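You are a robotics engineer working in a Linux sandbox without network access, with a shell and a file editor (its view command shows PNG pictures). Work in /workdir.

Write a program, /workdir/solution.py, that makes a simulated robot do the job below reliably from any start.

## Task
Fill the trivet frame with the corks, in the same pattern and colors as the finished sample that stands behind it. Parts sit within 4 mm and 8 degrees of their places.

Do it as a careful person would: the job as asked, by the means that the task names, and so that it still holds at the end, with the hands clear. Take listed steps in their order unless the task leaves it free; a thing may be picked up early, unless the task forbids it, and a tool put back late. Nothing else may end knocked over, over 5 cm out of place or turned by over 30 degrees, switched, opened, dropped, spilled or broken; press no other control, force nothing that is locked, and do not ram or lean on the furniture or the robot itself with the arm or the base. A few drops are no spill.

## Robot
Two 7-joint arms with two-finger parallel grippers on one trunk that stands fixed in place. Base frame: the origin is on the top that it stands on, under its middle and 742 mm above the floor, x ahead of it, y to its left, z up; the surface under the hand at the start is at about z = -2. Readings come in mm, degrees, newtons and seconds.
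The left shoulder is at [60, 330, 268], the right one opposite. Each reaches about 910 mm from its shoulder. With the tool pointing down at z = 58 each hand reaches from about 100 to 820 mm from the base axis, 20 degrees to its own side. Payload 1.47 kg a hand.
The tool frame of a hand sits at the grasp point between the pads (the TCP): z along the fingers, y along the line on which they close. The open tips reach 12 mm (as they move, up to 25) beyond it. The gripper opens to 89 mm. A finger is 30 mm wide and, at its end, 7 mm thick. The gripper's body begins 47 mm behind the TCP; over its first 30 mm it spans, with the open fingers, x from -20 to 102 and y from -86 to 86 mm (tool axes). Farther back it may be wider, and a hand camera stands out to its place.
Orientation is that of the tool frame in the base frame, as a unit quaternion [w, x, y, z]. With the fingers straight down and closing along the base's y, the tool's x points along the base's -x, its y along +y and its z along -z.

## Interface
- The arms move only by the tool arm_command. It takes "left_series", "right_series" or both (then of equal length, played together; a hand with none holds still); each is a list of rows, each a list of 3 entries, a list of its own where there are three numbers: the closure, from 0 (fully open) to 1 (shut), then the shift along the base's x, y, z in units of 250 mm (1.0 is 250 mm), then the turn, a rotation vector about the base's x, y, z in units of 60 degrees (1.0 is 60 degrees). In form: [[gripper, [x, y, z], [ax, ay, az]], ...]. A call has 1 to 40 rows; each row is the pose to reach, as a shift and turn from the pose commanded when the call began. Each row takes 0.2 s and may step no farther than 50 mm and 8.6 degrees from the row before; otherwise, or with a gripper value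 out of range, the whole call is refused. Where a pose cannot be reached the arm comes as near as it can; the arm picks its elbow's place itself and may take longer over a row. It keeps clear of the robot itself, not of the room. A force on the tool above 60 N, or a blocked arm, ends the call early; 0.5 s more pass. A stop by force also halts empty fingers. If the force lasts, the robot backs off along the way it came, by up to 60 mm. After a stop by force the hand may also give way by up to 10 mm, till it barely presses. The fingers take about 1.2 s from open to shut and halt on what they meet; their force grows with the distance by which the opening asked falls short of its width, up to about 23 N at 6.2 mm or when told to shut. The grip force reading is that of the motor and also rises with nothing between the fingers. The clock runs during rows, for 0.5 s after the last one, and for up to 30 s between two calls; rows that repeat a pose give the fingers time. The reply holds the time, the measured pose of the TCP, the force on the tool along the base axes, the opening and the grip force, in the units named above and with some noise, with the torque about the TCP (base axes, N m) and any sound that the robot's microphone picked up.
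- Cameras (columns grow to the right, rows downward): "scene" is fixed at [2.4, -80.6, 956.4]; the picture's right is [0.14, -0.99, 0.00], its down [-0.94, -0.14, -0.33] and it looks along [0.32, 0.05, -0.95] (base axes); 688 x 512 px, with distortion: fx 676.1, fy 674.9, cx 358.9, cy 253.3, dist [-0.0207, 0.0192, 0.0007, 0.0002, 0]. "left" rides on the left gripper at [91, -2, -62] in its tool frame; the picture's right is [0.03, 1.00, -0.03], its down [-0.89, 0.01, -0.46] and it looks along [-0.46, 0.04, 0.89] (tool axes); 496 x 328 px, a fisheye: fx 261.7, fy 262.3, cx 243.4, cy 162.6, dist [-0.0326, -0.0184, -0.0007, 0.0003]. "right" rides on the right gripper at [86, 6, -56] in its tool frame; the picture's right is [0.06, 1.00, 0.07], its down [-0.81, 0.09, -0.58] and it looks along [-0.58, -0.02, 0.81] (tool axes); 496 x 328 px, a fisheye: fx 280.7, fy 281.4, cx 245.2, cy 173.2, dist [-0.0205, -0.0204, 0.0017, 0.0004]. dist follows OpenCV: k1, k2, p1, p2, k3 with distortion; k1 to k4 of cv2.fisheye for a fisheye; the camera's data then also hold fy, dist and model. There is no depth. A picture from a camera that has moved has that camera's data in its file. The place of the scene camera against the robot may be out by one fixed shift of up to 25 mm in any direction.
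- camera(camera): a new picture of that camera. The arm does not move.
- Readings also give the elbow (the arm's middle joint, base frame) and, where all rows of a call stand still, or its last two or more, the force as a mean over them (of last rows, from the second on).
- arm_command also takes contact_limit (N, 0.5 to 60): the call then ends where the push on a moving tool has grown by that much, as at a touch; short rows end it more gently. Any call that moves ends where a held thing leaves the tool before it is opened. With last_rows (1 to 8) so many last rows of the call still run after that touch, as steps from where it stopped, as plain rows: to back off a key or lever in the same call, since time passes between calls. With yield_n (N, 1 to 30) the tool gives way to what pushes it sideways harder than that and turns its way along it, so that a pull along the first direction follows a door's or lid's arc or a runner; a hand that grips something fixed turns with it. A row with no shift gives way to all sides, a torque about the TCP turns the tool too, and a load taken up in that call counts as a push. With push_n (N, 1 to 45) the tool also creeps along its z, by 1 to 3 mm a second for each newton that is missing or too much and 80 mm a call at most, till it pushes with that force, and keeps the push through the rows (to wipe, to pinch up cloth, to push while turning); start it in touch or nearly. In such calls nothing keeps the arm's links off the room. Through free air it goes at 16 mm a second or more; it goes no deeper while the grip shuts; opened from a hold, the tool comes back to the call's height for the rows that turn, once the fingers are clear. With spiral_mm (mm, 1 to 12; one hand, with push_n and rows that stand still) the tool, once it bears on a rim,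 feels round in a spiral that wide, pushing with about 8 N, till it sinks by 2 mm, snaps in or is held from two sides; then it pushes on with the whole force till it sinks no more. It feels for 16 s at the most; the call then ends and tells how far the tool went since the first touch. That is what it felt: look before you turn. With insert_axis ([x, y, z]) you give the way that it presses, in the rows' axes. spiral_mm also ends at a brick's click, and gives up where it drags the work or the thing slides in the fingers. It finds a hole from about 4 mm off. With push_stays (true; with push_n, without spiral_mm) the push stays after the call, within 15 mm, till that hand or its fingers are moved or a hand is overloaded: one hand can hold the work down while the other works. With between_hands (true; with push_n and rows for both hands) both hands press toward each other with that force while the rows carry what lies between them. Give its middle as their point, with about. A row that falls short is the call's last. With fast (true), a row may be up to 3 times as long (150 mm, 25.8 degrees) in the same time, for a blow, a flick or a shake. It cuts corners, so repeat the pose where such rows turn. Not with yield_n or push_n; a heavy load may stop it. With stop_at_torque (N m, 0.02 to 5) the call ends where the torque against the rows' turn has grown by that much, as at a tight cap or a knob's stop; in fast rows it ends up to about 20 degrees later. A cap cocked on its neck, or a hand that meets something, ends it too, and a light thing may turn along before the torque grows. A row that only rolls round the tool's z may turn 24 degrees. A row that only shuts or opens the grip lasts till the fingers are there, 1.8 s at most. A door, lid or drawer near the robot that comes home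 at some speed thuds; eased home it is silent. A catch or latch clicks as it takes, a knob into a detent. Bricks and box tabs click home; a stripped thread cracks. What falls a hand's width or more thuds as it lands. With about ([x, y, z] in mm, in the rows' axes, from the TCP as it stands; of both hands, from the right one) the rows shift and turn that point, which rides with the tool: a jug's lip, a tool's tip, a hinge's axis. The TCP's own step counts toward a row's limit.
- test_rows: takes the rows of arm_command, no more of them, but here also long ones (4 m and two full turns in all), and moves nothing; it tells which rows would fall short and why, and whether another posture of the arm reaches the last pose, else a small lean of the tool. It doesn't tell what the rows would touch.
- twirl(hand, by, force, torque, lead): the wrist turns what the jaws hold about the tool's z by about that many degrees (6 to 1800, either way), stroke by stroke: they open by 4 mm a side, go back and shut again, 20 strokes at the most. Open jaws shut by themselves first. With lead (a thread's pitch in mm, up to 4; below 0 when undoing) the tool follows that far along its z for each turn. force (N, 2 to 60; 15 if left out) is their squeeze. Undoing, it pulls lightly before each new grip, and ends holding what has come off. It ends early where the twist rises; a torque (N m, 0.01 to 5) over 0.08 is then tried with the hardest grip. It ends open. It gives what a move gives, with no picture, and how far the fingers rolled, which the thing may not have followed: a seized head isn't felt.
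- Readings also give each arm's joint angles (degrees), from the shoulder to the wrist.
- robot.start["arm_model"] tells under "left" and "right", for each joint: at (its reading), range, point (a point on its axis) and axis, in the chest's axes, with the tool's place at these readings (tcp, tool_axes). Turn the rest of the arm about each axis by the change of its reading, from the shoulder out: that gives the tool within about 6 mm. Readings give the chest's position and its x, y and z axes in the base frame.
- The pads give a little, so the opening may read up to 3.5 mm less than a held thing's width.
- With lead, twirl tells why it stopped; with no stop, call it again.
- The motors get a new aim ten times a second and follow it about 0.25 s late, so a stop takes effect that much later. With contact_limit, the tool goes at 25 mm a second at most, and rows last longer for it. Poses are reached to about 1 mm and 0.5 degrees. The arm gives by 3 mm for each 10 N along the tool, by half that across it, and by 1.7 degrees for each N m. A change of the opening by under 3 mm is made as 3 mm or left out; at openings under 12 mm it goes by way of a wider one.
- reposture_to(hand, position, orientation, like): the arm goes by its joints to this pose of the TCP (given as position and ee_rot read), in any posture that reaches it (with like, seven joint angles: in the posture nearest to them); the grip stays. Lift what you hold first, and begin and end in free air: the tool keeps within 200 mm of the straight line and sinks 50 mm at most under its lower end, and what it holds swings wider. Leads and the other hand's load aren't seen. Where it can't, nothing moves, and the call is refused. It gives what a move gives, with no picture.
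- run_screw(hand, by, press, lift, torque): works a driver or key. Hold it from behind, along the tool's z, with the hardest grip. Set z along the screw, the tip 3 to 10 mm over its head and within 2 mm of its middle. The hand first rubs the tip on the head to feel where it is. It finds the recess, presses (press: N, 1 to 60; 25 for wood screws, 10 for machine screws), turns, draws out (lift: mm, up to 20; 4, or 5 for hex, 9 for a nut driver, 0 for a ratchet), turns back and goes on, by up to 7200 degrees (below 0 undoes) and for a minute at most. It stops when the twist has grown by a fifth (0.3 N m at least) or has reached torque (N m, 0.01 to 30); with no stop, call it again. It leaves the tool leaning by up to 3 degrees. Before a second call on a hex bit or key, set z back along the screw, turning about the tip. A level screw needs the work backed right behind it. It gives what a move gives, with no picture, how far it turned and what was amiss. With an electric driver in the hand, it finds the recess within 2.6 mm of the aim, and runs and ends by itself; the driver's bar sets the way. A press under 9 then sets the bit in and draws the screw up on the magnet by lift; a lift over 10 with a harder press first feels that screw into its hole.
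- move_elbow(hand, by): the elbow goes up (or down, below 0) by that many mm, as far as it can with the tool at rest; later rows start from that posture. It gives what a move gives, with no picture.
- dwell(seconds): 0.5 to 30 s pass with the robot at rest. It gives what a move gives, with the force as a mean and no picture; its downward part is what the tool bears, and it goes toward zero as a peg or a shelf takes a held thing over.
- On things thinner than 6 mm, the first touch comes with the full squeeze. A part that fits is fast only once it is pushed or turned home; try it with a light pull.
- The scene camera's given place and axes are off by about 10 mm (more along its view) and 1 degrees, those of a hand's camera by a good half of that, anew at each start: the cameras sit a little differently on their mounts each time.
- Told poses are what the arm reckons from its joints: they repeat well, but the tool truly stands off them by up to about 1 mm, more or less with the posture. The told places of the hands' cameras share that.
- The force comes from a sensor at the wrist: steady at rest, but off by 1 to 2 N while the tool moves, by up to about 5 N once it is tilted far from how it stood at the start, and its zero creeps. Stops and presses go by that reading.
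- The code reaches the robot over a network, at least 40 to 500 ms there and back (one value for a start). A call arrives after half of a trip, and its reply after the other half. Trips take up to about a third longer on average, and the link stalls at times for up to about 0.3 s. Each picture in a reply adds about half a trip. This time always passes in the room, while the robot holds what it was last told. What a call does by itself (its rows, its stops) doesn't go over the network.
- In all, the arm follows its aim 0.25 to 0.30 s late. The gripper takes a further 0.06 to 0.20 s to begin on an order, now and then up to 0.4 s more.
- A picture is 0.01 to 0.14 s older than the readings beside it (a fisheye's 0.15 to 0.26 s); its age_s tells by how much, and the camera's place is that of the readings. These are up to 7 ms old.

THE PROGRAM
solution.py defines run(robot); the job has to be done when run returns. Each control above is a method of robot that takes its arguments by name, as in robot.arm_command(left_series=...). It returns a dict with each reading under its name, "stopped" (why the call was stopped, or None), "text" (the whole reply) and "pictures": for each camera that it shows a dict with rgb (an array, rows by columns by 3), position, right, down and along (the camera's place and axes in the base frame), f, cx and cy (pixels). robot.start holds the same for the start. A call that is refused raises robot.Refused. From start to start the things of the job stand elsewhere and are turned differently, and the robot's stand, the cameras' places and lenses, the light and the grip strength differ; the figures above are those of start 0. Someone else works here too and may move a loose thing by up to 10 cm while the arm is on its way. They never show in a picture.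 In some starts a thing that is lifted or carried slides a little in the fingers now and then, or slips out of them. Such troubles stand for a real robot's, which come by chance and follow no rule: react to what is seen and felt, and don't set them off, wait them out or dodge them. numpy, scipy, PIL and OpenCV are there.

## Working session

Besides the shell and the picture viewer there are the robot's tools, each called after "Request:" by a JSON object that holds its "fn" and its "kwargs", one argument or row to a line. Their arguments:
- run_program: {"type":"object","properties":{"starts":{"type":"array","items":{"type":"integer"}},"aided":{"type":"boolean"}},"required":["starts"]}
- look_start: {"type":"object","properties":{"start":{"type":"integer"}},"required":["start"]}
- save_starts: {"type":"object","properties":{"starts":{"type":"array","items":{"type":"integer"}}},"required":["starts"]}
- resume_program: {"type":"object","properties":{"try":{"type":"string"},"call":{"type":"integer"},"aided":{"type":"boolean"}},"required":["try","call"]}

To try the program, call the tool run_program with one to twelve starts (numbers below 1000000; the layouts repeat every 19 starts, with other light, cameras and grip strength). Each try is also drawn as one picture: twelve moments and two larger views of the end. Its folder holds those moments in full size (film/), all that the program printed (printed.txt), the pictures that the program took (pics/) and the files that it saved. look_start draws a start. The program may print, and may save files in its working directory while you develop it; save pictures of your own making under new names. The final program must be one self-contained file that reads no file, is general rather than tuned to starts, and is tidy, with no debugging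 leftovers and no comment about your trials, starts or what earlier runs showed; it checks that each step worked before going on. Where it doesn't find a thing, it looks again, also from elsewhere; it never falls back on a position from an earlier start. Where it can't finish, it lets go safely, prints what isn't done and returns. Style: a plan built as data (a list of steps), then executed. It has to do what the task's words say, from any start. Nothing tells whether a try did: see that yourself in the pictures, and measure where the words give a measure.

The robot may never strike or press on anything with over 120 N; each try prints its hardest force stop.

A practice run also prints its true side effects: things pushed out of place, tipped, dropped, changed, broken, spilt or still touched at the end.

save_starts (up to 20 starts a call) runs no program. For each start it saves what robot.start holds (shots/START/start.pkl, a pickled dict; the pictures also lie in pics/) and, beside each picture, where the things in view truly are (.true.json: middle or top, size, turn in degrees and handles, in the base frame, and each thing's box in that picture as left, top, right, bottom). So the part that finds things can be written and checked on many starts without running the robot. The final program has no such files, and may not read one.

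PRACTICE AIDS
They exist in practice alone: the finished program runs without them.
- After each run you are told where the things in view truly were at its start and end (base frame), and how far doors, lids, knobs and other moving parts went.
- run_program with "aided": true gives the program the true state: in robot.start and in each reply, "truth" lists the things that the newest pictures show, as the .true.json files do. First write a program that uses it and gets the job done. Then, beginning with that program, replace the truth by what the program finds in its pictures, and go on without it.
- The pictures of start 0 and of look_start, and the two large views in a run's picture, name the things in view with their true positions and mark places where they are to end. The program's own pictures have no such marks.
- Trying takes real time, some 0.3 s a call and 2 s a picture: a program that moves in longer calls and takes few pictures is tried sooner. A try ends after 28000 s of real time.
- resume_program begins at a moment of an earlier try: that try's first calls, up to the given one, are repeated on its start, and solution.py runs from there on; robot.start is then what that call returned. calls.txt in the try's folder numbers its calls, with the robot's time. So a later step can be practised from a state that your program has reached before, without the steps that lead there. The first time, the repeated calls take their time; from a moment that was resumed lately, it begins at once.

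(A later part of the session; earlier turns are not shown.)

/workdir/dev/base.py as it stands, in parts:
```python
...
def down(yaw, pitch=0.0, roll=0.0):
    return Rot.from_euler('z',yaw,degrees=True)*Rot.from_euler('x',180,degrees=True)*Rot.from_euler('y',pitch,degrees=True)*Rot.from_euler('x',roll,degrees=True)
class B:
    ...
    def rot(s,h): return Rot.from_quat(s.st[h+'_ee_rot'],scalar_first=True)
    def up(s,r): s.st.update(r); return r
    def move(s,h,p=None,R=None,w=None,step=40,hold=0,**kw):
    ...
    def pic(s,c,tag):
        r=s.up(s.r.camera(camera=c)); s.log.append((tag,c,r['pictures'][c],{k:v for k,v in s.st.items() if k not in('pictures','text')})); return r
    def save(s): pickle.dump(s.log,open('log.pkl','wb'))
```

View /workdir/runs/003_start0/film.png

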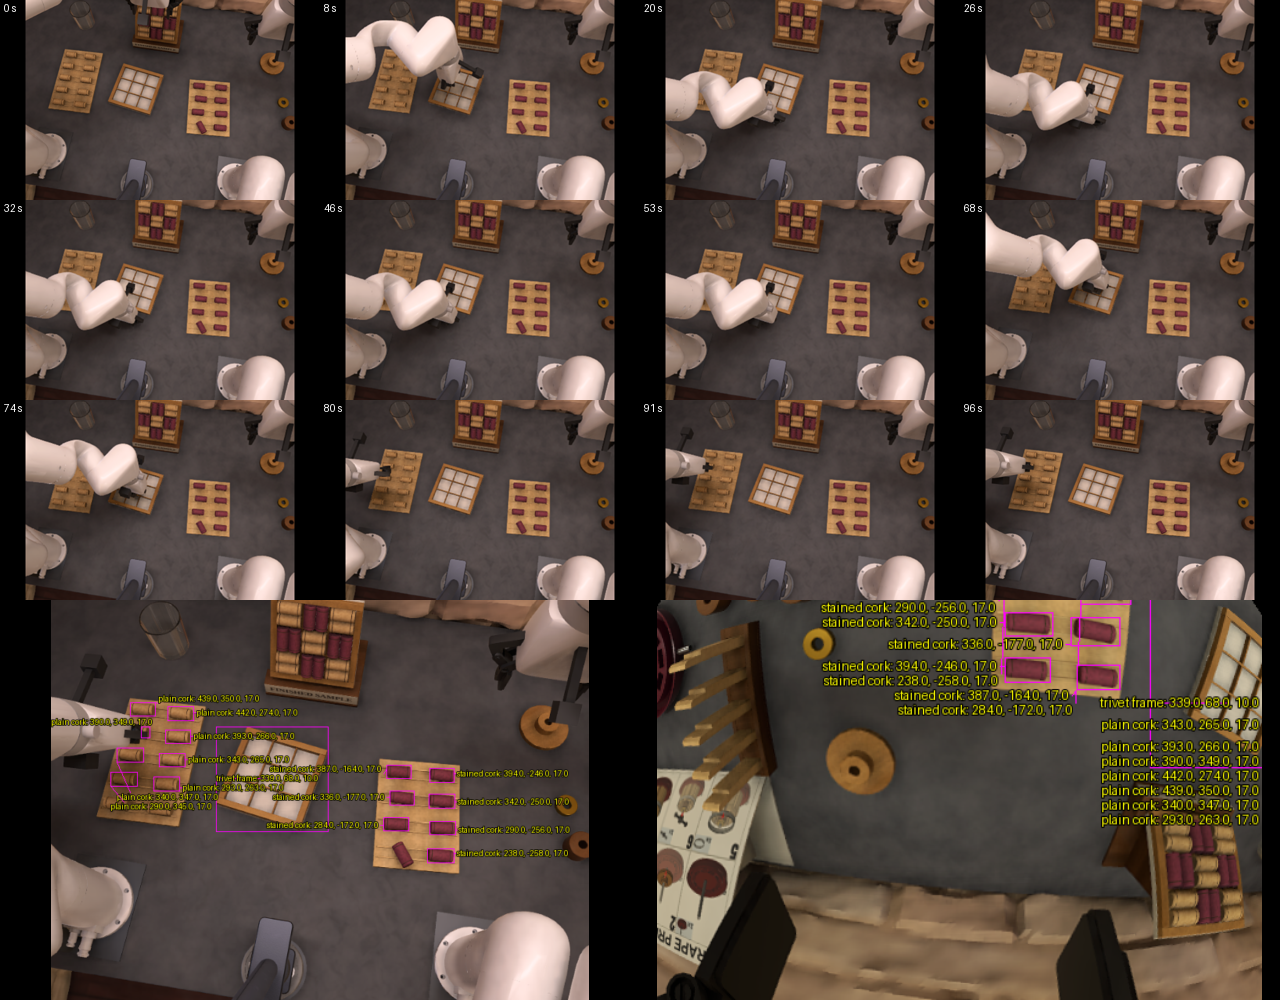

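```bash
cd /workdir/runs/003_start0; tail -n +70 printed.txt | cut -c1-235 | sed 's/rerr.*\] w/w/' | head -36; python3 -c "
import pickle
from PIL import Image, ImageDraw
L=pickle.load(open('log.pkl','rb'))
print([l[0] for l in L]); print(list(L[1][3].keys()))
im=Image.new('RGB',(496*4,328*3))
for s,l in enumerate([l for l in L if l[0] in 'f250 f140 f75 f140b f75b f140c f75c ftilt rim floor div b200t'.split()]):
    a=Image.fromarray(l[2]['rgb']); ImageDraw.Draw(a).text((5,5),l[0],fill=(0,255,0))
    im.paste(a,(496*(s%4),328*(s//4)))
im.save('/tmp/m0.png')
"
```

```text
TABLE 22
l t 46.4 to [215.5  87.6  -2. ] at [215.3, 87.4, 23.9] w 21.6 0.0 F [-0.1, -0.1, -0.2] q [37.4, -6.6, 21.8, 165.8, 6.7, 20.6, 43.5] stopped in row 12 (left hand): the force on the tool changed by as much as was
l t 47.6 to None at [215.3, 87.3, 23.9] rerr None w 21.6 0.1 F [-0.1, 0.0, -0.2] q [37.4, -6.6, 21.8, 165.8, 6.6, 20.6, 43.5] None [] 0.9
l t 48.4 to [215.5  87.6  38. ] at [215.0, 87.8, 37.9] w 21.6 0.0 F [0.2, 0.0, -0.2] q [38.4, -10.6, 21.3, 165.7, 8.9, 24.4, 42.4] None [] 0.4
l t 50.4 to [215.5  87.6  38. ] at [216.4, 88.1, 37.8] w 0.0 19.1 F [0.0, -0.2, 0.0] q [38.4, -10.3, 20.8, 165.4, 9.5, 24.7, 41.4] None [] 0.9
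TABLE 0
l t 53.4 to [215.5  87.6  -2. ] at [215.7, 87.2, 23.1] w 0.0 19.0 F [0.2, 0.3, 0.0] q [37.4, -6.3, 21.6, 165.6, 7.4, 20.7, 43.0] stopped in row 12 (left hand): the force on the tool changed by as much as was as
l t 54.6 to None at [215.7, 87.2, 23.1] rerr None w 0.0 18.7 F [0.0, 0.1, -0.3] q [37.4, -6.2, 21.5, 165.5, 7.4, 20.7, 43.0] None [] 0.9
l t 55.5 to [215.5  87.6  38. ] at [215.3, 88.2, 37.9] w 0.0 18.8 F [0.2, 0.0, 0.1] q [38.3, -10.5, 21.4, 165.7, 8.9, 24.4, 42.3] None [] 0.4
l t 56.3 to [215.5  87.6  58. ] at [215.5, 87.6, 58.0] w 0.0 18.8 F [0.2, 0.0, -0.1] q [39.3, -15.6, 20.6, 165.2, 10.6, 29.9, 41.0] None [] 0.4
l t 57.7 to [262.9  80.   58. ] at [264.1, 79.8, 57.9] w 0.0 18.9 F [0.1, 0.0, -0.3] q [33.9, -8.4, 17.8, 158.8, 5.8, 29.1, 37.6] None [] 0.7
TOUCH rim
l t 60.2 to [262.9  80.   18. ] at [263.2, 79.7, 46.7] w 0.0 18.8 F [-0.2, 0.0, 0.0] q [33.6, -6.0, 18.2, 159.1, 4.7, 26.5, 38.5] stopped in row 10 (left hand): the force on the tool changed by as much as was a
l t 61.5 to None at [263.1, 79.7, 46.7] rerr None w 0.0 18.7 F [-0.2, 0.2, 0.0] q [33.6, -6.0, 18.2, 159.1, 4.7, 26.5, 38.5] None [] 1.1
l t 62.4 to [262.9  80.   58. ] at [262.5, 80.4, 58.0] w 0.0 18.9 F [0.2, 0.1, -0.1] q [33.8, -8.4, 18.1, 158.6, 5.2, 29.7, 38.3] None [] 0.5
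l t 63.8 to [339.  68.  58.] at [339.9, 67.9, 57.9] w 0.0 18.3 F [0.3, 0.1, -0.3] q [28.5, 2.4, 14.5, 146.9, -1.1, 30.6, 35.1] None [] 0.7
TOUCH floor
l t 68.0 to [339.  68.  18.] at [338.9, 67.4, 35.0] w 0.0 18.5 F [-1.4, 0.6, 4.2] q [28.7, 6.5, 14.1, 147.3, -3.5, 26.3, 36.9] stopped in row 18 (left hand): the force on the tool changed by as much as was aske
l t 69.2 to None at [339.0, 67.4, 35.0] rerr None w 0.0 18.8 F [-0.2, 0.0, -0.3] q [28.7, 6.5, 14.1, 147.3, -3.5, 26.3, 36.9] None [] 1.1
l t 70.2 to [339.  68.  58.] at [338.2, 68.3, 57.6] w 0.0 19.1 F [-0.2, 0.1, -0.5] q [28.6, 2.4, 14.6, 146.8, -1.7, 31.1, 35.3] None [] 0.5
l t 71.4 to [315.3  71.8  58. ] at [315.5, 72.6, 58.0] w 0.0 18.3 F [0.0, 0.1, 0.0] q [29.5, -0.8, 15.8, 150.5, 0.6, 30.6, 36.0] None [] 0.6
TOUCH div
l t 74.3 to [315.3  71.8  18. ] at [315.5, 71.5, 43.9] w 0.0 17.0 F [-0.2, -0.1, 0.8] q [29.4, 1.9, 15.7, 150.6, -1.0, 27.9, 37.2] stopped in row 12 (left hand): the force on the tool changed by as much as was 
l t 75.5 to None at [315.6, 71.4, 43.9] rerr None w 0.0 17.1 F [-0.3, 0.0, 0.4] q [29.4, 1.9, 15.7, 150.6, -1.0, 27.8, 37.2] None [] 1.1
l t 76.5 to [315.3  71.8  58. ] at [315.5, 71.4, 57.5] w 0.0 18.6 F [-0.1, 0.3, -0.3] q [29.5, -1.1, 15.9, 151.0, 0.5, 29.6, 35.7] None [] 0.6
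l t 77.8 to [339.  68. 148.] at [338.6, 68.6, 148.9] w 72.5 0.0 F [0.5, -0.4, -0.2] q [28.6, -10.7, 14.4, 142.0, 3.4, 48.4, 31.6] None [] 0.7
l t 80.2 to [296.2 307.4 200. ] at [296.4, 307.1, 199.2] w 88.5 0.1 F [-0.2, 0.9, -0.1] q [37.0, -98.9, -28.0, 181.2, -46.2, 73.8, 39.1] None [] 1.1
l t 81.2 to [296.2 307.4 130. ] at [297.0, 307.2, 181.7] w 87.9 0.0 F [-0.3, 0.8, 0.7] q [59.0, -116.2, -42.1, 181.2, -67.5, 98.2, 52.1] None [] 0.5
l t 83.6 to [343. 265. 147.] at [311.0, 305.8, 184.2] w 88.5 0.0 F [-0.2, 0.9, 0.4] q [63.5, -102.6, -43.9, 175.0, -67.2, 93.1, 57.6] stopped in row 3 (left hand): the arm was blocked (forearm on something outs
l t 85.5 to [343. 265.  77.] at [312.6, 308.4, 186.1] w 60.5 0.1 F [0.0, 2.0, 1.1] q [63.0, -102.1, -43.8, 174.6, -67.1, 92.7, 57.1] stopped in row 2 (left hand): the arm was blocked (forearm on something outsi
l t 86.7 to [343. 265.  40.] at [315.5, 305.2, 177.6] w 59.9 0.1 F [0.2, 1.0, 0.3] q [63.6, -99.8, -46.7, 174.0, -68.5, 91.5, 58.4] stopped in row 3 (left hand): the arm was blocked (forearm on something outsid
l t 89.0 to None at [315.7, 305.1, 177.9] rerr None w 38.1 0.1 F [0.1, 0.7, 0.2] q [63.6, -99.9, -46.7, 174.0, -68.4, 91.5, 58.5] stopped in row 1 (left hand): the arm was blocked (forearm on something outside); the commanded pose is n
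l t 89.8 to [343. 265. 107.] at [315.7, 305.0, 178.0] w 38.1 0.1 F [0.2, 0.8, -0.1] q [63.6, -99.9, -46.7, 174.0, -68.5, 91.5, 58.6] stopped in row 1 (left hand): the arm was blocked (forearm on something outsi
l t 90.9 to [328.1  69.7  88. ] at [315.9, 305.0, 178.1] w 38.1 0.0 F [-0.1, 0.9, 0.0] q [63.6, -99.9, -46.7, 174.0, -68.5, 91.4, 58.6] stopped in row 2 (left hand): the arm was blocked (forearm on something
l t 91.8 to [328.1  69.7  64. ] at [316.0, 305.0, 178.3] w 38.1 0.0 F [-0.1, 0.8, 0.2] q [63.6, -99.9, -46.7, 174.0, -68.5, 91.4, 58.6] stopped in row 1 (left hand): the arm was blocked (forearm on something
l t 92.6 to [328.1  69.7  64. ] at [316.2, 305.0, 178.5] w 38.1 0.0 F [-0.1, 0.8, 0.2] q [63.6, -99.9, -46.7, 174.0, -68.5, 91.4, 58.7] stopped in row 2 (left hand): the arm was blocked (forearm on something
['f250', 'f140', 'f75', 'f140b', 'f75b', 'f140c', 'f75c', 'ftilt', 'ftilt2', 'rim', 'floor', 'div', 'b200t', 'b130t', 'k130', 'k60', 'k23', 'kgrip', 'kup', 'over90', 'over66', 'in', 'rel', 'after']
['stopped', 't', 'left_position', 'left_ee_rot', 'left_contact_force', 'left_ft_torque', 'left_width', 'left_gripper_force', 'left_joint angles', 'left_elbow', 'right_position', 'right_ee_rot', 'right_contact_force', 'right_ft_torque', 'right_width', 'right_gripper_force', 'right_joint angles', 'right_elbow', 'chest position', 'chest axes', 'truth', 'arm_model', "left joints allow a turn about the tool's z of", 'taken']
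```

View /tmp/m0.png

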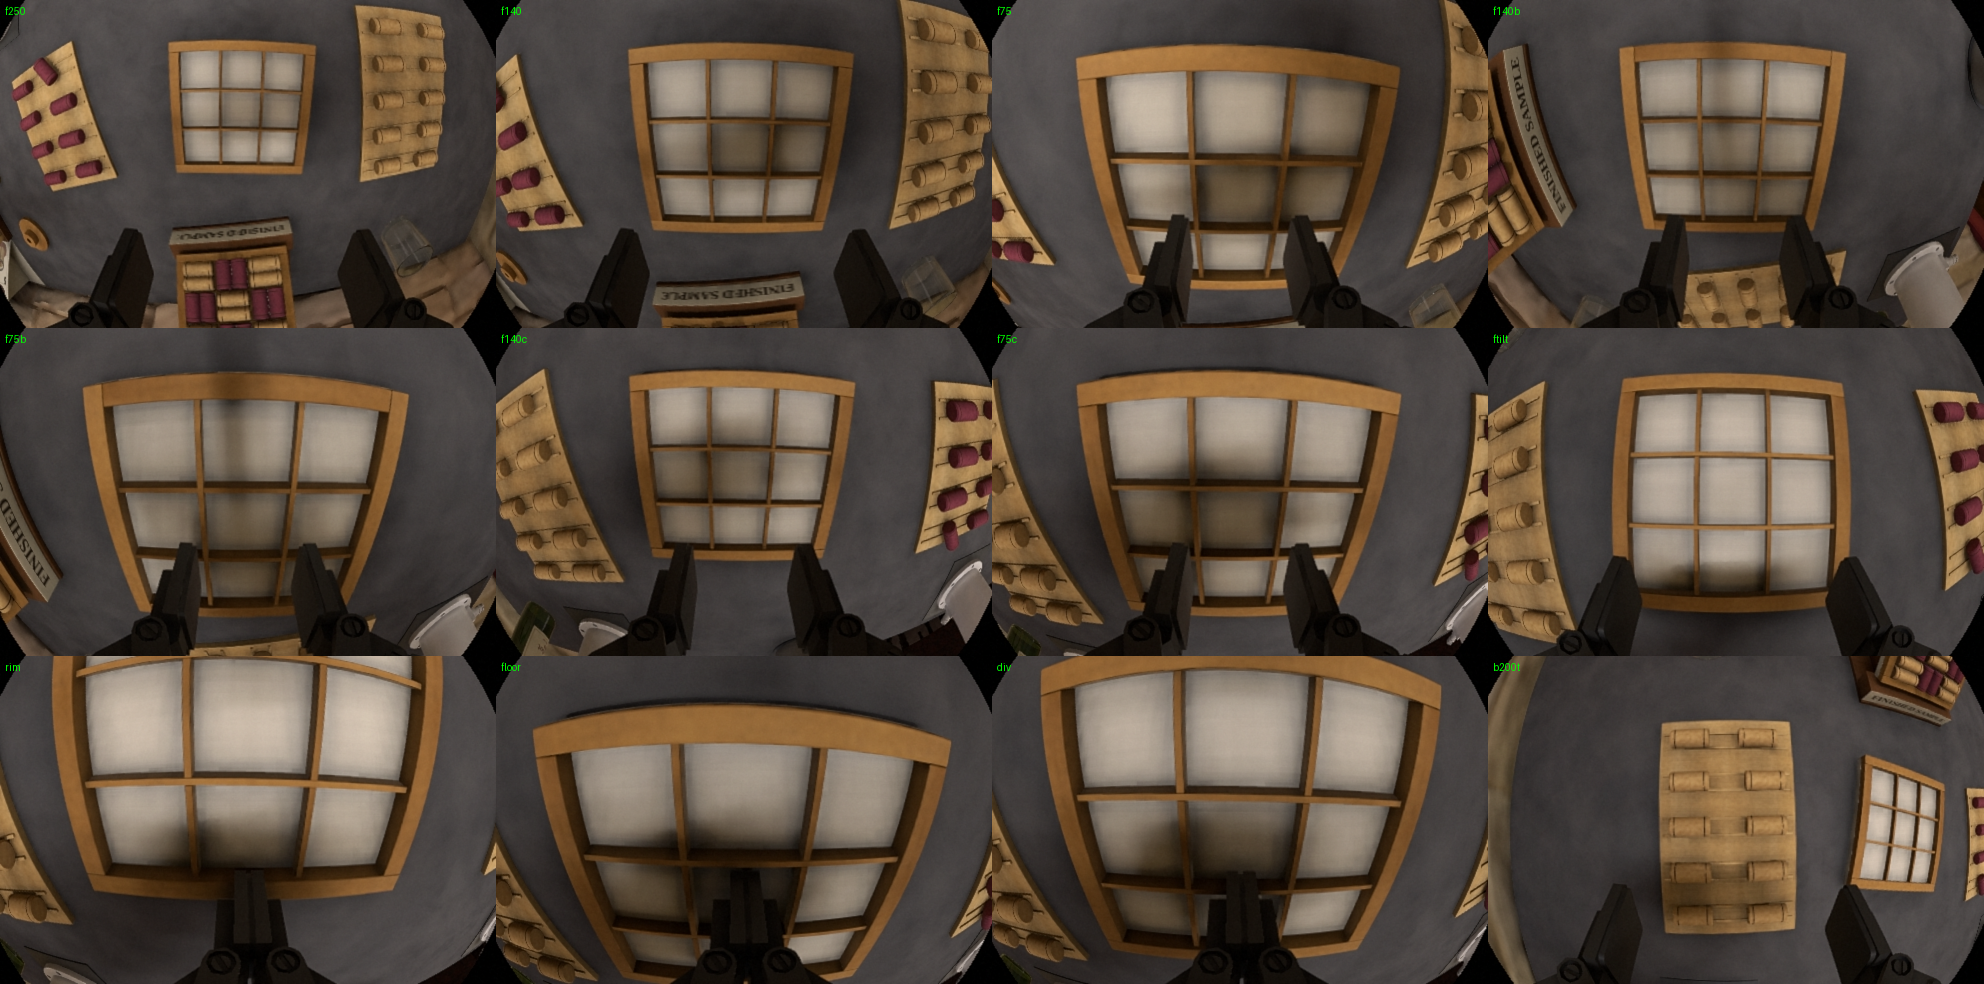

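```bash
cd /workdir
cat > dev/fit0.py <<'EOF'
import numpy as np, pickle, cv2
from scipy.spatial.transform import Rotation as Rot
from scipy.optimize import least_squares
from scipy import ndimage as ndi
np.set_printoptions(precision=3,suppress=True,linewidth=200)
L=pickle.load(open('runs/003_start0/log.pkl','rb'))[:12]
def proj(l,P,he):
    p=l[2]; Rt=Rot.from_quat(l[3]['left_ee_rot'],scalar_first=True).as_matrix()
    R=np.array([p['right'],p['down'],p['along']]); C=p['position']+R.T@he[:3]
    R=Rot.from_rotvec(he[3:6],degrees=True).as_matrix()@R
    q=(P-C)@R.T; r=np.hypot(q[:,0],q[:,1]); th=np.arctan2(r,q[:,2]); k=p['dist']
    td=th*(1+k[0]*th**2+k[1]*th**4+k[2]*th**6+k[3]*th**8)*(1+he[6]/100)
    return np.c_[p['cx']+p['f']*td*q[:,0]/r,p['cy']+p['fy']*td*q[:,1]/r],C
def edges(x,C):
    cx,cy,z,yaw,A,c,t,hr,hd=x
    Rm=Rot.from_euler('z',yaw,degrees=True).as_matrix(); o=np.array([cx,cy,z]); Cl=Rm.T@(C-o)
    P=[];N=[]
    for ax in (0,1):
        for s in(-1,1):
            for w in np.linspace(-.9,.9,15):
                p=np.zeros(3);p[ax]=s*A;p[1-ax]=w*A;p[2]=hr;n=np.zeros(3);n[ax]=-s
                P.append(np.r_[p,Cl[ax]*s<75]);N.append(n)
            for i in(-1,0,1):
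                for j in(-1,0,1):
                    for w in np.linspace(-.25,.25,6):
                        p=np.zeros(3);p[ax]=i*(c+t)+s*c/2;p[1-ax]=j*(c+t)+w*c
                        facing=(Cl[ax]-(i*48+s*23))*s<0
                        p[2]=0 if facing else (hr if i==s else hd)
                        n=np.zeros(3);n[ax]=s;P.append(np.r_[p,abs(Cl[ax]-(i*48+s*23))>3]);N.append(n)
    P=np.array(P);return P[:,:3]@Rm.T+o,np.array(N)@Rm.T,P[:,3]>0
x=np.r_[339,68,10,-9,82,46,2,11.8,8.9,np.zeros(7),np.zeros(3*len(L))]
for it,rad in enumerate([12,6,3,2,2]):
    obs=[]
    for li,l in enumerate(L):
        he=x[9:16]; off=x[16+3*li:19+3*li]
        _,C=proj(l,np.ones((1,3)),he);P,N,ok=edges(x[:9],C);P=P+off
        uv,_=proj(l,P,he);T=np.cross(N,[0,0,1]);t=proj(l,P+T,he)[0]-uv;t/=np.linalg.norm(t,axis=1)[:,None];n=np.c_[-t[:,1],t[:,0]]
        n*=np.sign(((proj(l,P+N,he)[0]-uv)*n).sum(1))[:,None]
        im=l[2]['rgb'].astype(np.float32); s=np.arange(-rad-2,rad+2.01,.25)
        g=uv[:,None]+s[None,:,None]*n[:,None]
        pr=sum(cv2.remap(im,(g[...,0]+k*t[:,:1]).astype('f'),(g[...,1]+k*t[:,1:]).astype('f'),cv2.INTER_CUBIC) for k in(-1,0,1))/3
        sat=(pr[...,0]-pr[...,2])/(pr[...,0]+8)
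        d=ndi.gaussian_filter1d(sat,3,axis=1,order=1)
        mag=np.linalg.norm(ndi.gaussian_filter1d(pr,2.5,axis=1,order=1)*[.3,.5,1],axis=2)
        sc=(d if rad>2 else mag*(d>0.008))[:,8:-8];k=sc.argmax(1);e=s[8:-8][k]
        ok&=(d[:,8:-8].max(1)>0.02)&(abs(e)<rad)&(uv[:,0]>8)&(uv[:,0]<488)&(uv[:,1]>8)&(uv[:,1]<320)&(pr[...,0].min(1)>35)
        obs.append((ok,(uv+e[:,None]*n)[ok],n[ok],C))
    def res(x):
        return np.concatenate([((proj(l,edges(x[:9],C)[0][ok]+x[16+3*i:19+3*i],x[9:16])[0]-q)*n).sum(1) for i,(l,(ok,q,n,C)) in enumerate(zip(L,obs))]+[x[16:]*(1 if it>2 else 10)])
    r=least_squares(res,x,loss='soft_l1',f_scale=.3,max_nfev=8);x=r.x
    print(x[:9],x[9:16],np.median(abs(r.fun)),len(r.fun))
print(x[16:].reshape(-1,3))
l=L[2];im=cv2.resize(l[2]['rgb'],None,fx=3,fy=3,interpolation=cv2.INTER_NEAREST)
for q in obs[2][1]: cv2.circle(im,tuple(np.round(q*3+1).astype(int).tolist()),1,(0,255,0),-1)
cv2.imwrite('/tmp/m0.png',im[...,::-1])
EOF
time python3 dev/fit0.py
```

```text
[338.97   67.809   9.875  -9.03   81.981  46.143   2.106  11.768   8.851] [-0.477  0.382  0.017  1.194  1.573  0.132  0.006] 1.0916300099952712 2036
[339.537  67.585   8.985  -9.369  82.306  45.814   2.289  11.987   8.323] [-1.897  2.415  0.016  0.699  1.319 -0.399  0.062] 0.3898258010052341 2319
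[339.372  67.695   8.761  -9.309  82.228  45.44    2.519  11.708   8.132] [-2.927  3.722 -0.161  0.334  0.998 -0.421  0.54 ] 0.20416493722657653 2508
[339.332  67.819   8.774  -9.016  81.643  44.783   3.001  11.076   7.957] [-3.754  4.46   0.214  0.166  0.734 -0.18   0.492] 0.13384504252978666 2523
[339.204  67.965  10.266  -8.651  81.402  44.614   3.009  10.977   7.873] [-4.409  5.413 -0.379  0.137  0.569  0.148  0.423] 0.15478323608700012 2532
[[-0.052  0.162  0.043]
 [ 0.141 -0.243 -0.231]
 [-0.483 -0.001 -0.503]
 [ 0.438  0.315  0.381]
 [-0.275 -0.055 -0.069]
 [-0.003 -0.142  0.172]
 [-0.484  0.09   0.007]
 [ 0.175  0.614 -0.219]
 [ 0.39   0.099  0.324]
 [ 0.078 -0.179 -0.115]
 [ 0.103 -0.082 -0.109]
 [-0.216 -0.279  0.4  ]]
real	0m26.770s
user	0m28.843s
sys	0m0.155s
```

View /tmp/m0.png

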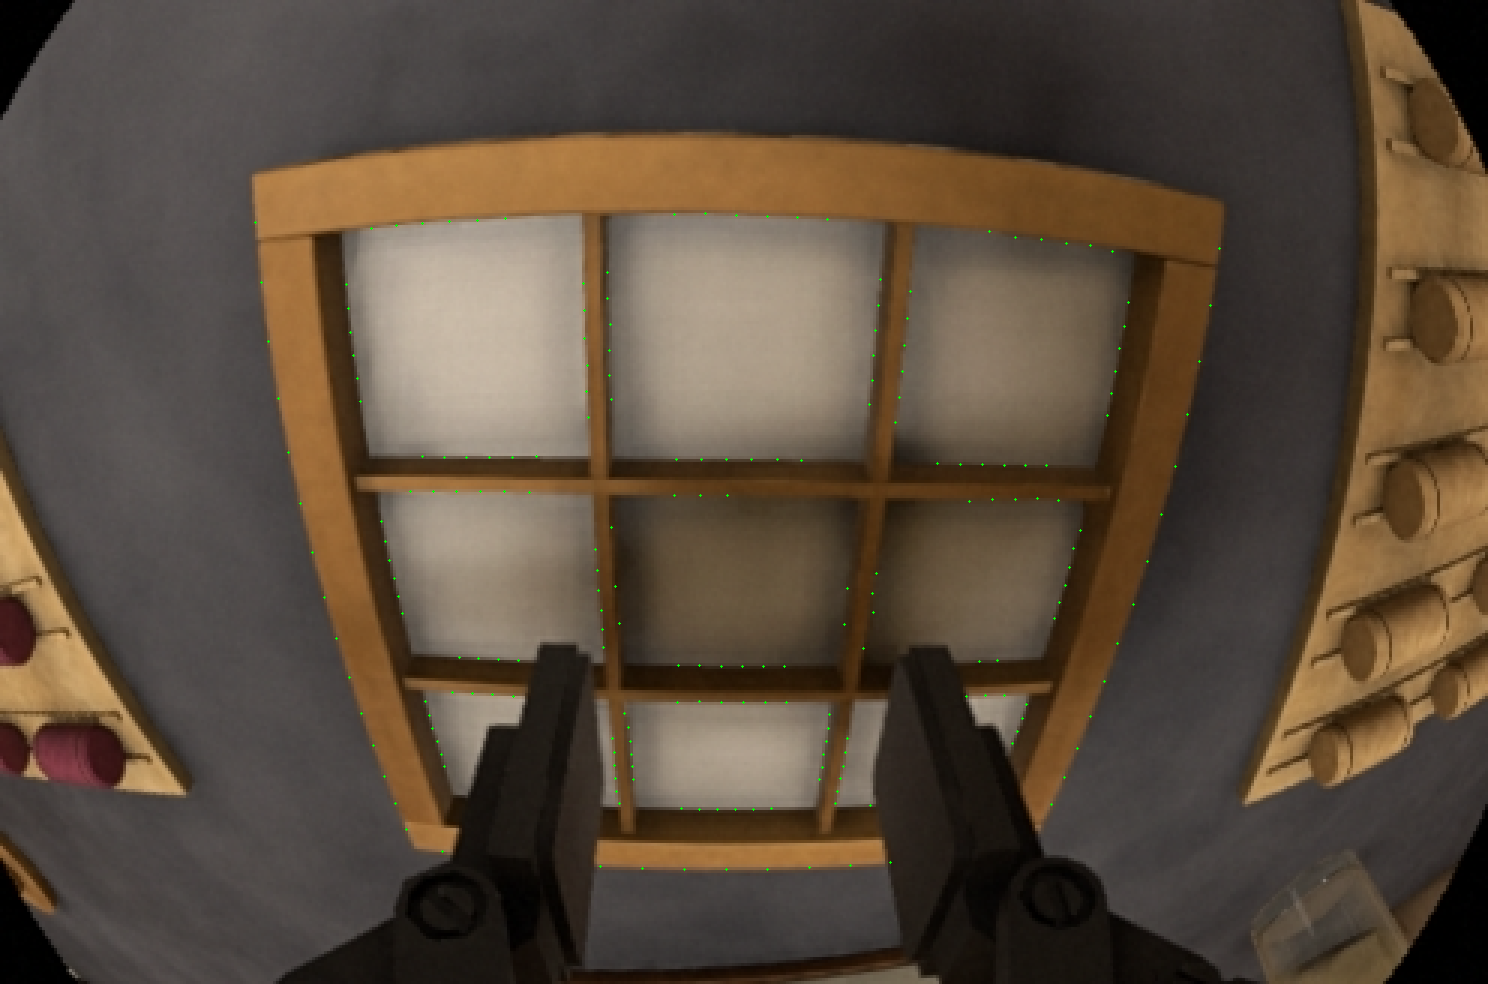

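```bash
cd /workdir
cat dev/base.py > solution.py; cat >> solution.py <<'EOF'
def run(robot):
    b=B(robot); T=robot.start['truth']
    c=np.array([339.2,67.9]); a=-8.7; z0=-2
    u=np.array([np.cos(np.radians(a)),np.sin(np.radians(a)),0]); v=np.array([-u[1],u[0],0])
    P=lambda x,y,z: np.array([c[0],c[1],z0+z])+x*u+y*v
    h='left'
    def rel(d,n=1,hold=0,rv=(0,0,0),**kw):
        p=b.pos(h); R=b.rot(h); d=np.array(d,float); rv=np.array(rv,float)
        r=b.up(robot.arm_command(left_series=[[b.g[h],(d*min(k,n)/n/250).tolist(),(rv*min(k,n)/n/60).tolist()] for k in range(1,n+1+hold)],**kw))
        print('rel',d,n,hold,rv,kw,'err',np.round(b.pos(h)-p-d,1),np.round((b.rot(h)*R.inv()).as_rotvec(degrees=True)-rv,1),r['stopped'])
    try:
        b.move(h,P(0,0,250),down(180+a)); b.move(h,P(0,0,140),down(270+a)); b.move(h,P(0,0,100),down(a))
        rel([0,0,0]); rel([0,0,0],hold=4)
        for d in [.2,.2,.2,.2,-.2,-.2,-.2,.5,.5,-.5,-.5,1,1,-1,-1,2,-2]: rel([0,d,0])
        for d in [.3,.3,.3,-.3,-.3,-.3]: rel([d,0,0])
        for d in [.3,.3,-.3,-.3]: rel([0,0,0],rv=[0,0,d])
        for d in [-1,-1,-2,-2,-4,-4,-8,22]: rel([0,0,d])
        for d in [-15,15,-15,15]: rel([0,0,d],n=10)
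        for d in [-15,15,-15,15]: rel([0,0,d],n=10,contact_limit=3)
        for d in [-15,15,-15,15]: rel([0,0,d],n=3,hold=5)
        ck=[t for t in T if t['name']=='plain cork']
        for k,x in [(ck[4],-11),(ck[2],11)]:
            p=np.array(k['centre']); ky=(k['yaw']%180)-90
            b.move(h,p+[0,0,130],down(ky),w=88); b.pic(h,'k130')
            b.move(h,p+[0,0,60],down(ky),w=60,hold=3); b.pic(h,'k60')
            b.move(h,p+[0,0,27],down(ky),step=10)
            b.move(h,w=36); b.pic(h,'kgrip')
            b.move(h,p+[0,0,90],down(ky)); 
            b.move(h,P(x,0,90),down(a))
            b.move(h,P(x,0,66),down(a)); b.move(h,P(x,0,66),down(a)); b.pic(h,'over66')
            b.move(h,P(x,0,46),down(a),step=1.5,contact_limit=2); b.pic(h,'in')
            b.move(h,w=48)
            b.move(h,P(x,0,100),down(a)); r=b.pic(h,'after')
        print(robot.test_rows(left_series=[[0,[-150/250,260/250,0],[0,0,0]]]))
        print(robot.test_rows(left_series=[[0,[0,0,.1],[0,0,0]]]))
        for pos,yaw,like in [([340,300,150],0,[0,-30,0,160,0,50,0]),([340,60,150],-90,[40,-10,0,140,0,45,-50])]:
            t=time.time()
            r=b.up(robot.reposture_to(hand=h,position=pos,orientation=down(yaw).as_quat(scalar_first=True).tolist(),like=like)); print(r['text'],time.time()-t)
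    finally: b.save()
EOF
```

```text
(no output)
```

Request:
{"fn": "run_program", "kwargs": {
  "starts": [0],
  "aided": true
}}

```text
start 0: the program ran to its end; ended at 107 s after 90 calls; force stops 0; side effects: none; picture: runs/004_start0/film.png
truly, at the start (base frame, mm): trivet frame middle [339.0, 68.0, 10.0], turned -99.0 degrees; plain cork middle [442.0, 274.0, 17.0], turned 91.0 degrees; plain cork middle [439.0, 350.0, 17.0], turned 92.0 degrees; stained cork middle [394.0, -246.0, 17.0], turned 92.0 degrees; stained cork middle [387.0, -164.0, 17.0], turned 94.0 degrees; plain cork middle [393.0, 266.0, 17.0], turned 92.0 degrees; plain cork middle [390.0, 349.0, 17.0], turned 92.0 degrees; stained cork middle [342.0, -250.0, 17.0], turned 94.0 degrees; stained cork middle [336.0, -177.0, 17.0], turned 92.0 degrees; plain cork middle [343.0, 265.0, 17.0], turned 92.0 degrees; plain cork middle [340.0, 347.0, 17.0], turned 92.0 degrees; stained cork middle [290.0, -256.0, 17.0], turned 96.0 degrees; stained cork middle [284.0, -172.0, 17.0], turned 94.0 degrees; plain cork middle [293.0, 263.0, 17.0], turned 92.0 degrees; plain cork middle [290.0, 345.0, 17.0], turned 92.0 degrees; stained cork middle [238.0, -258.0, 17.0], turned 93.0 degrees
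truly, at the end (base frame, mm): trivet frame middle [339.0, 68.0, 10.0], turned -99.0 degrees; plain cork middle [442.0, 274.0, 17.0], turned 91.0 degrees; plain cork middle [439.0, 350.0, 17.0], turned 92.0 degrees; stained cork middle [394.0, -246.0, 17.0], turned 92.0 degrees; stained cork middle [387.0, -164.0, 17.0], turned 94.0 degrees; plain cork middle [350.0, 66.0, 21.0], turned 82.0 degrees; plain cork middle [390.0, 349.0, 17.0], turned 92.0 degrees; stained cork middle [342.0, -250.0, 17.0], turned 94.0 degrees; stained cork middle [336.0, -177.0, 17.0], turned 92.0 degrees; plain cork middle [328.0, 70.0, 21.0], turned 82.0 degrees; plain cork middle [340.0, 347.0, 17.0], turned 92.0 degrees; stained cork middle [290.0, -256.0, 17.0], turned 96.0 degrees; stained cork middle [284.0, -172.0, 17.0], turned 94.0 degrees; plain cork middle [293.0, 263.0, 17.0], turned 92.0 degrees; plain cork middle [290.0, 345.0, 17.0], turned 92.0 degrees; stained cork middle [238.0, -258.0, 17.0], turned 93.0 degrees
': [336.0, -177.0, 17.0], 'size': [44.0, 21.0, 21.0], 'yaw': 92.0, 'tilt': 0, 'foot_top_z': [6.0, 28.0]}, {'name': 'plain cork', 'centre': [328.0, 70.0, 21.0], 'size': [44.0, 21.0, 21.0], 'yaw': 82.0, 'tilt': 0, 'foot_top_z': [10.0, 32.0]}, {'name': 'plain cork', 'centre': [340.0, 347.0, 17.0], 'size': [44.0, 21.0, 21.0], 'yaw': 92.0, 'tilt': 0, 'foot_top_z': [6.0, 27.0]}, {'name': 'stained cork', 'centre': [290.0, -256.0, 17.0], 'size': [44.0, 21.0, 21.0], 'yaw': 96.0, 'tilt': 0, 'foot_top_z': [6.0, 28.0]}, {'name': 'stained cork', 'centre': [284.0, -172.0, 17.0], 'size': [44.0, 21.0, 21.0], 'yaw': 94.0, 'tilt': 0, 'foot_top_z': [6.0, 28.0]}, {'name': 'plain cork', 'centre': [293.0, 263.0, 17.0], 'size': [44.0, 21.0, 21.0], 'yaw': 92.0, 'tilt': 0, 'foot_top_z':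 [6.0, 27.0]}, {'name': 'plain cork', 'centre': [290.0, 345.0, 17.0], 'size': [44.0, 21.0, 21.0], 'yaw': 92.0, 'tilt': 0, 'foot_top_z': [6.0, 27.0]}, {'name': 'stained cork', 'centre': [238.0, -258.0, 17.0], 'size': [44.0, 21.0, 21.0], 'yaw': 93.0, 'tilt': 0, 'foot_top_z': [6.0, 28.0]}], 'pictures': {}}
t: 105.5
left_position: [339.8, 300.2, 150.5]
left_ee_rot: [-0.001, 1.0, 0.001, 0.0]
left_contact_force: [0.1, -0.3, -0.2]
left_ft_torque: [0.04, 0.02, 0.0]
left_width: 47.6
left_gripper_force: 0.1
left_joint angles: [2.3, -32.8, 3.9, 160.0, 2.6, 52.8, 4.1]
left_elbow: [-54.9, 331.0, 543.3]
right_position: [410.5, -309.7, 339.6]
right_ee_rot: [0.0, 0.0, 1.0, 0.0]
right_contact_force: [-0.2, 0.0, 0.0]
right_ft_torque: [-0.01, -0.03, 0.0]
right_width: 88.8
right_gripper_force: 0.0
right_joint angles: [78.4, -48.0, -48.3, 120.0, -33.9, 95.4, -142.1]
right_elbow: [59.1, -527.9, 490.0]
chest position: [0.1, 0.1, 267.8]
chest axes: [[1.0, 0.0001, 0.0], [-0.0001, 1.0, 0.0], [0.0, 0.0, 1.0]] 0.6608572006225586
t: 107.3
left_position: [339.5, 59.1, 150.6]
left_ee_rot: [0.0, -0.705, 0.71, 0.003]
left_contact_force: [0.1, -0.7, 0.5]
left_ft_torque: [0.08, 0.0, 0.0]
left_width: 47.6
left_gripper_force: 0.2
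left_joint angles: [40.4, -9.1, 3.7, 140.4, 0.8, 48.9, -46.8]
left_elbow: [62.0, 323.9, 566.0]
right_position: [410.4, -309.9, 339.5]
right_ee_rot: [0.0, 0.001, 1.0, 0.0]
right_contact_force: [0.0, 0.1, 0.0]
right_ft_torque: [-0.02, 0.0, 0.0]
right_width: 88.8
right_gripper_force: 0.1
right_joint angles: [78.4, -48.0, -48.3, 120.0, -33.9, 95.3, -142.1]
right_elbow: [59.1, -527.9, 490.0]
chest position: [0.1, -0.0, 267.8]
chest axes: [[1.0, -0.0001, 0.0], [0.0001, 1.0, 0.0], [0.0, 0.0, 1.0]] 0.7884433269500732
```

Request:
{"fn": "save_starts", "kwargs": {
  "starts": [19,20,23,26,30,32,35,38,45,51]
}}

```text
shots/19: start.pkl, pics/000_scene.true.json, pics/000_right.true.json, pics/000_left.true.json
shots/20: start.pkl, pics/000_scene.true.json, pics/000_right.true.json, pics/000_left.true.json
shots/23: start.pkl, pics/000_scene.true.json, pics/000_right.true.json, pics/000_left.true.json
shots/26: start.pkl, pics/000_scene.true.json, pics/000_right.true.json, pics/000_left.true.json
shots/30: start.pkl, pics/000_scene.true.json, pics/000_right.true.json, pics/000_left.true.json
shots/32: start.pkl, pics/000_scene.true.json, pics/000_right.true.json, pics/000_left.true.json
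shots/35: start.pkl, pics/000_scene.true.json, pics/000_right.true.json, pics/000_left.true.json
shots/38: start.pkl, pics/000_scene.true.json, pics/000_right.true.json, pics/000_left.true.json
shots/45: start.pkl, pics/000_scene.true.json, pics/000_right.true.json, pics/000_left.true.json
shots/51: start.pkl, pics/000_scene.true.json, pics/000_right.true.json, pics/000_left.true.json
```

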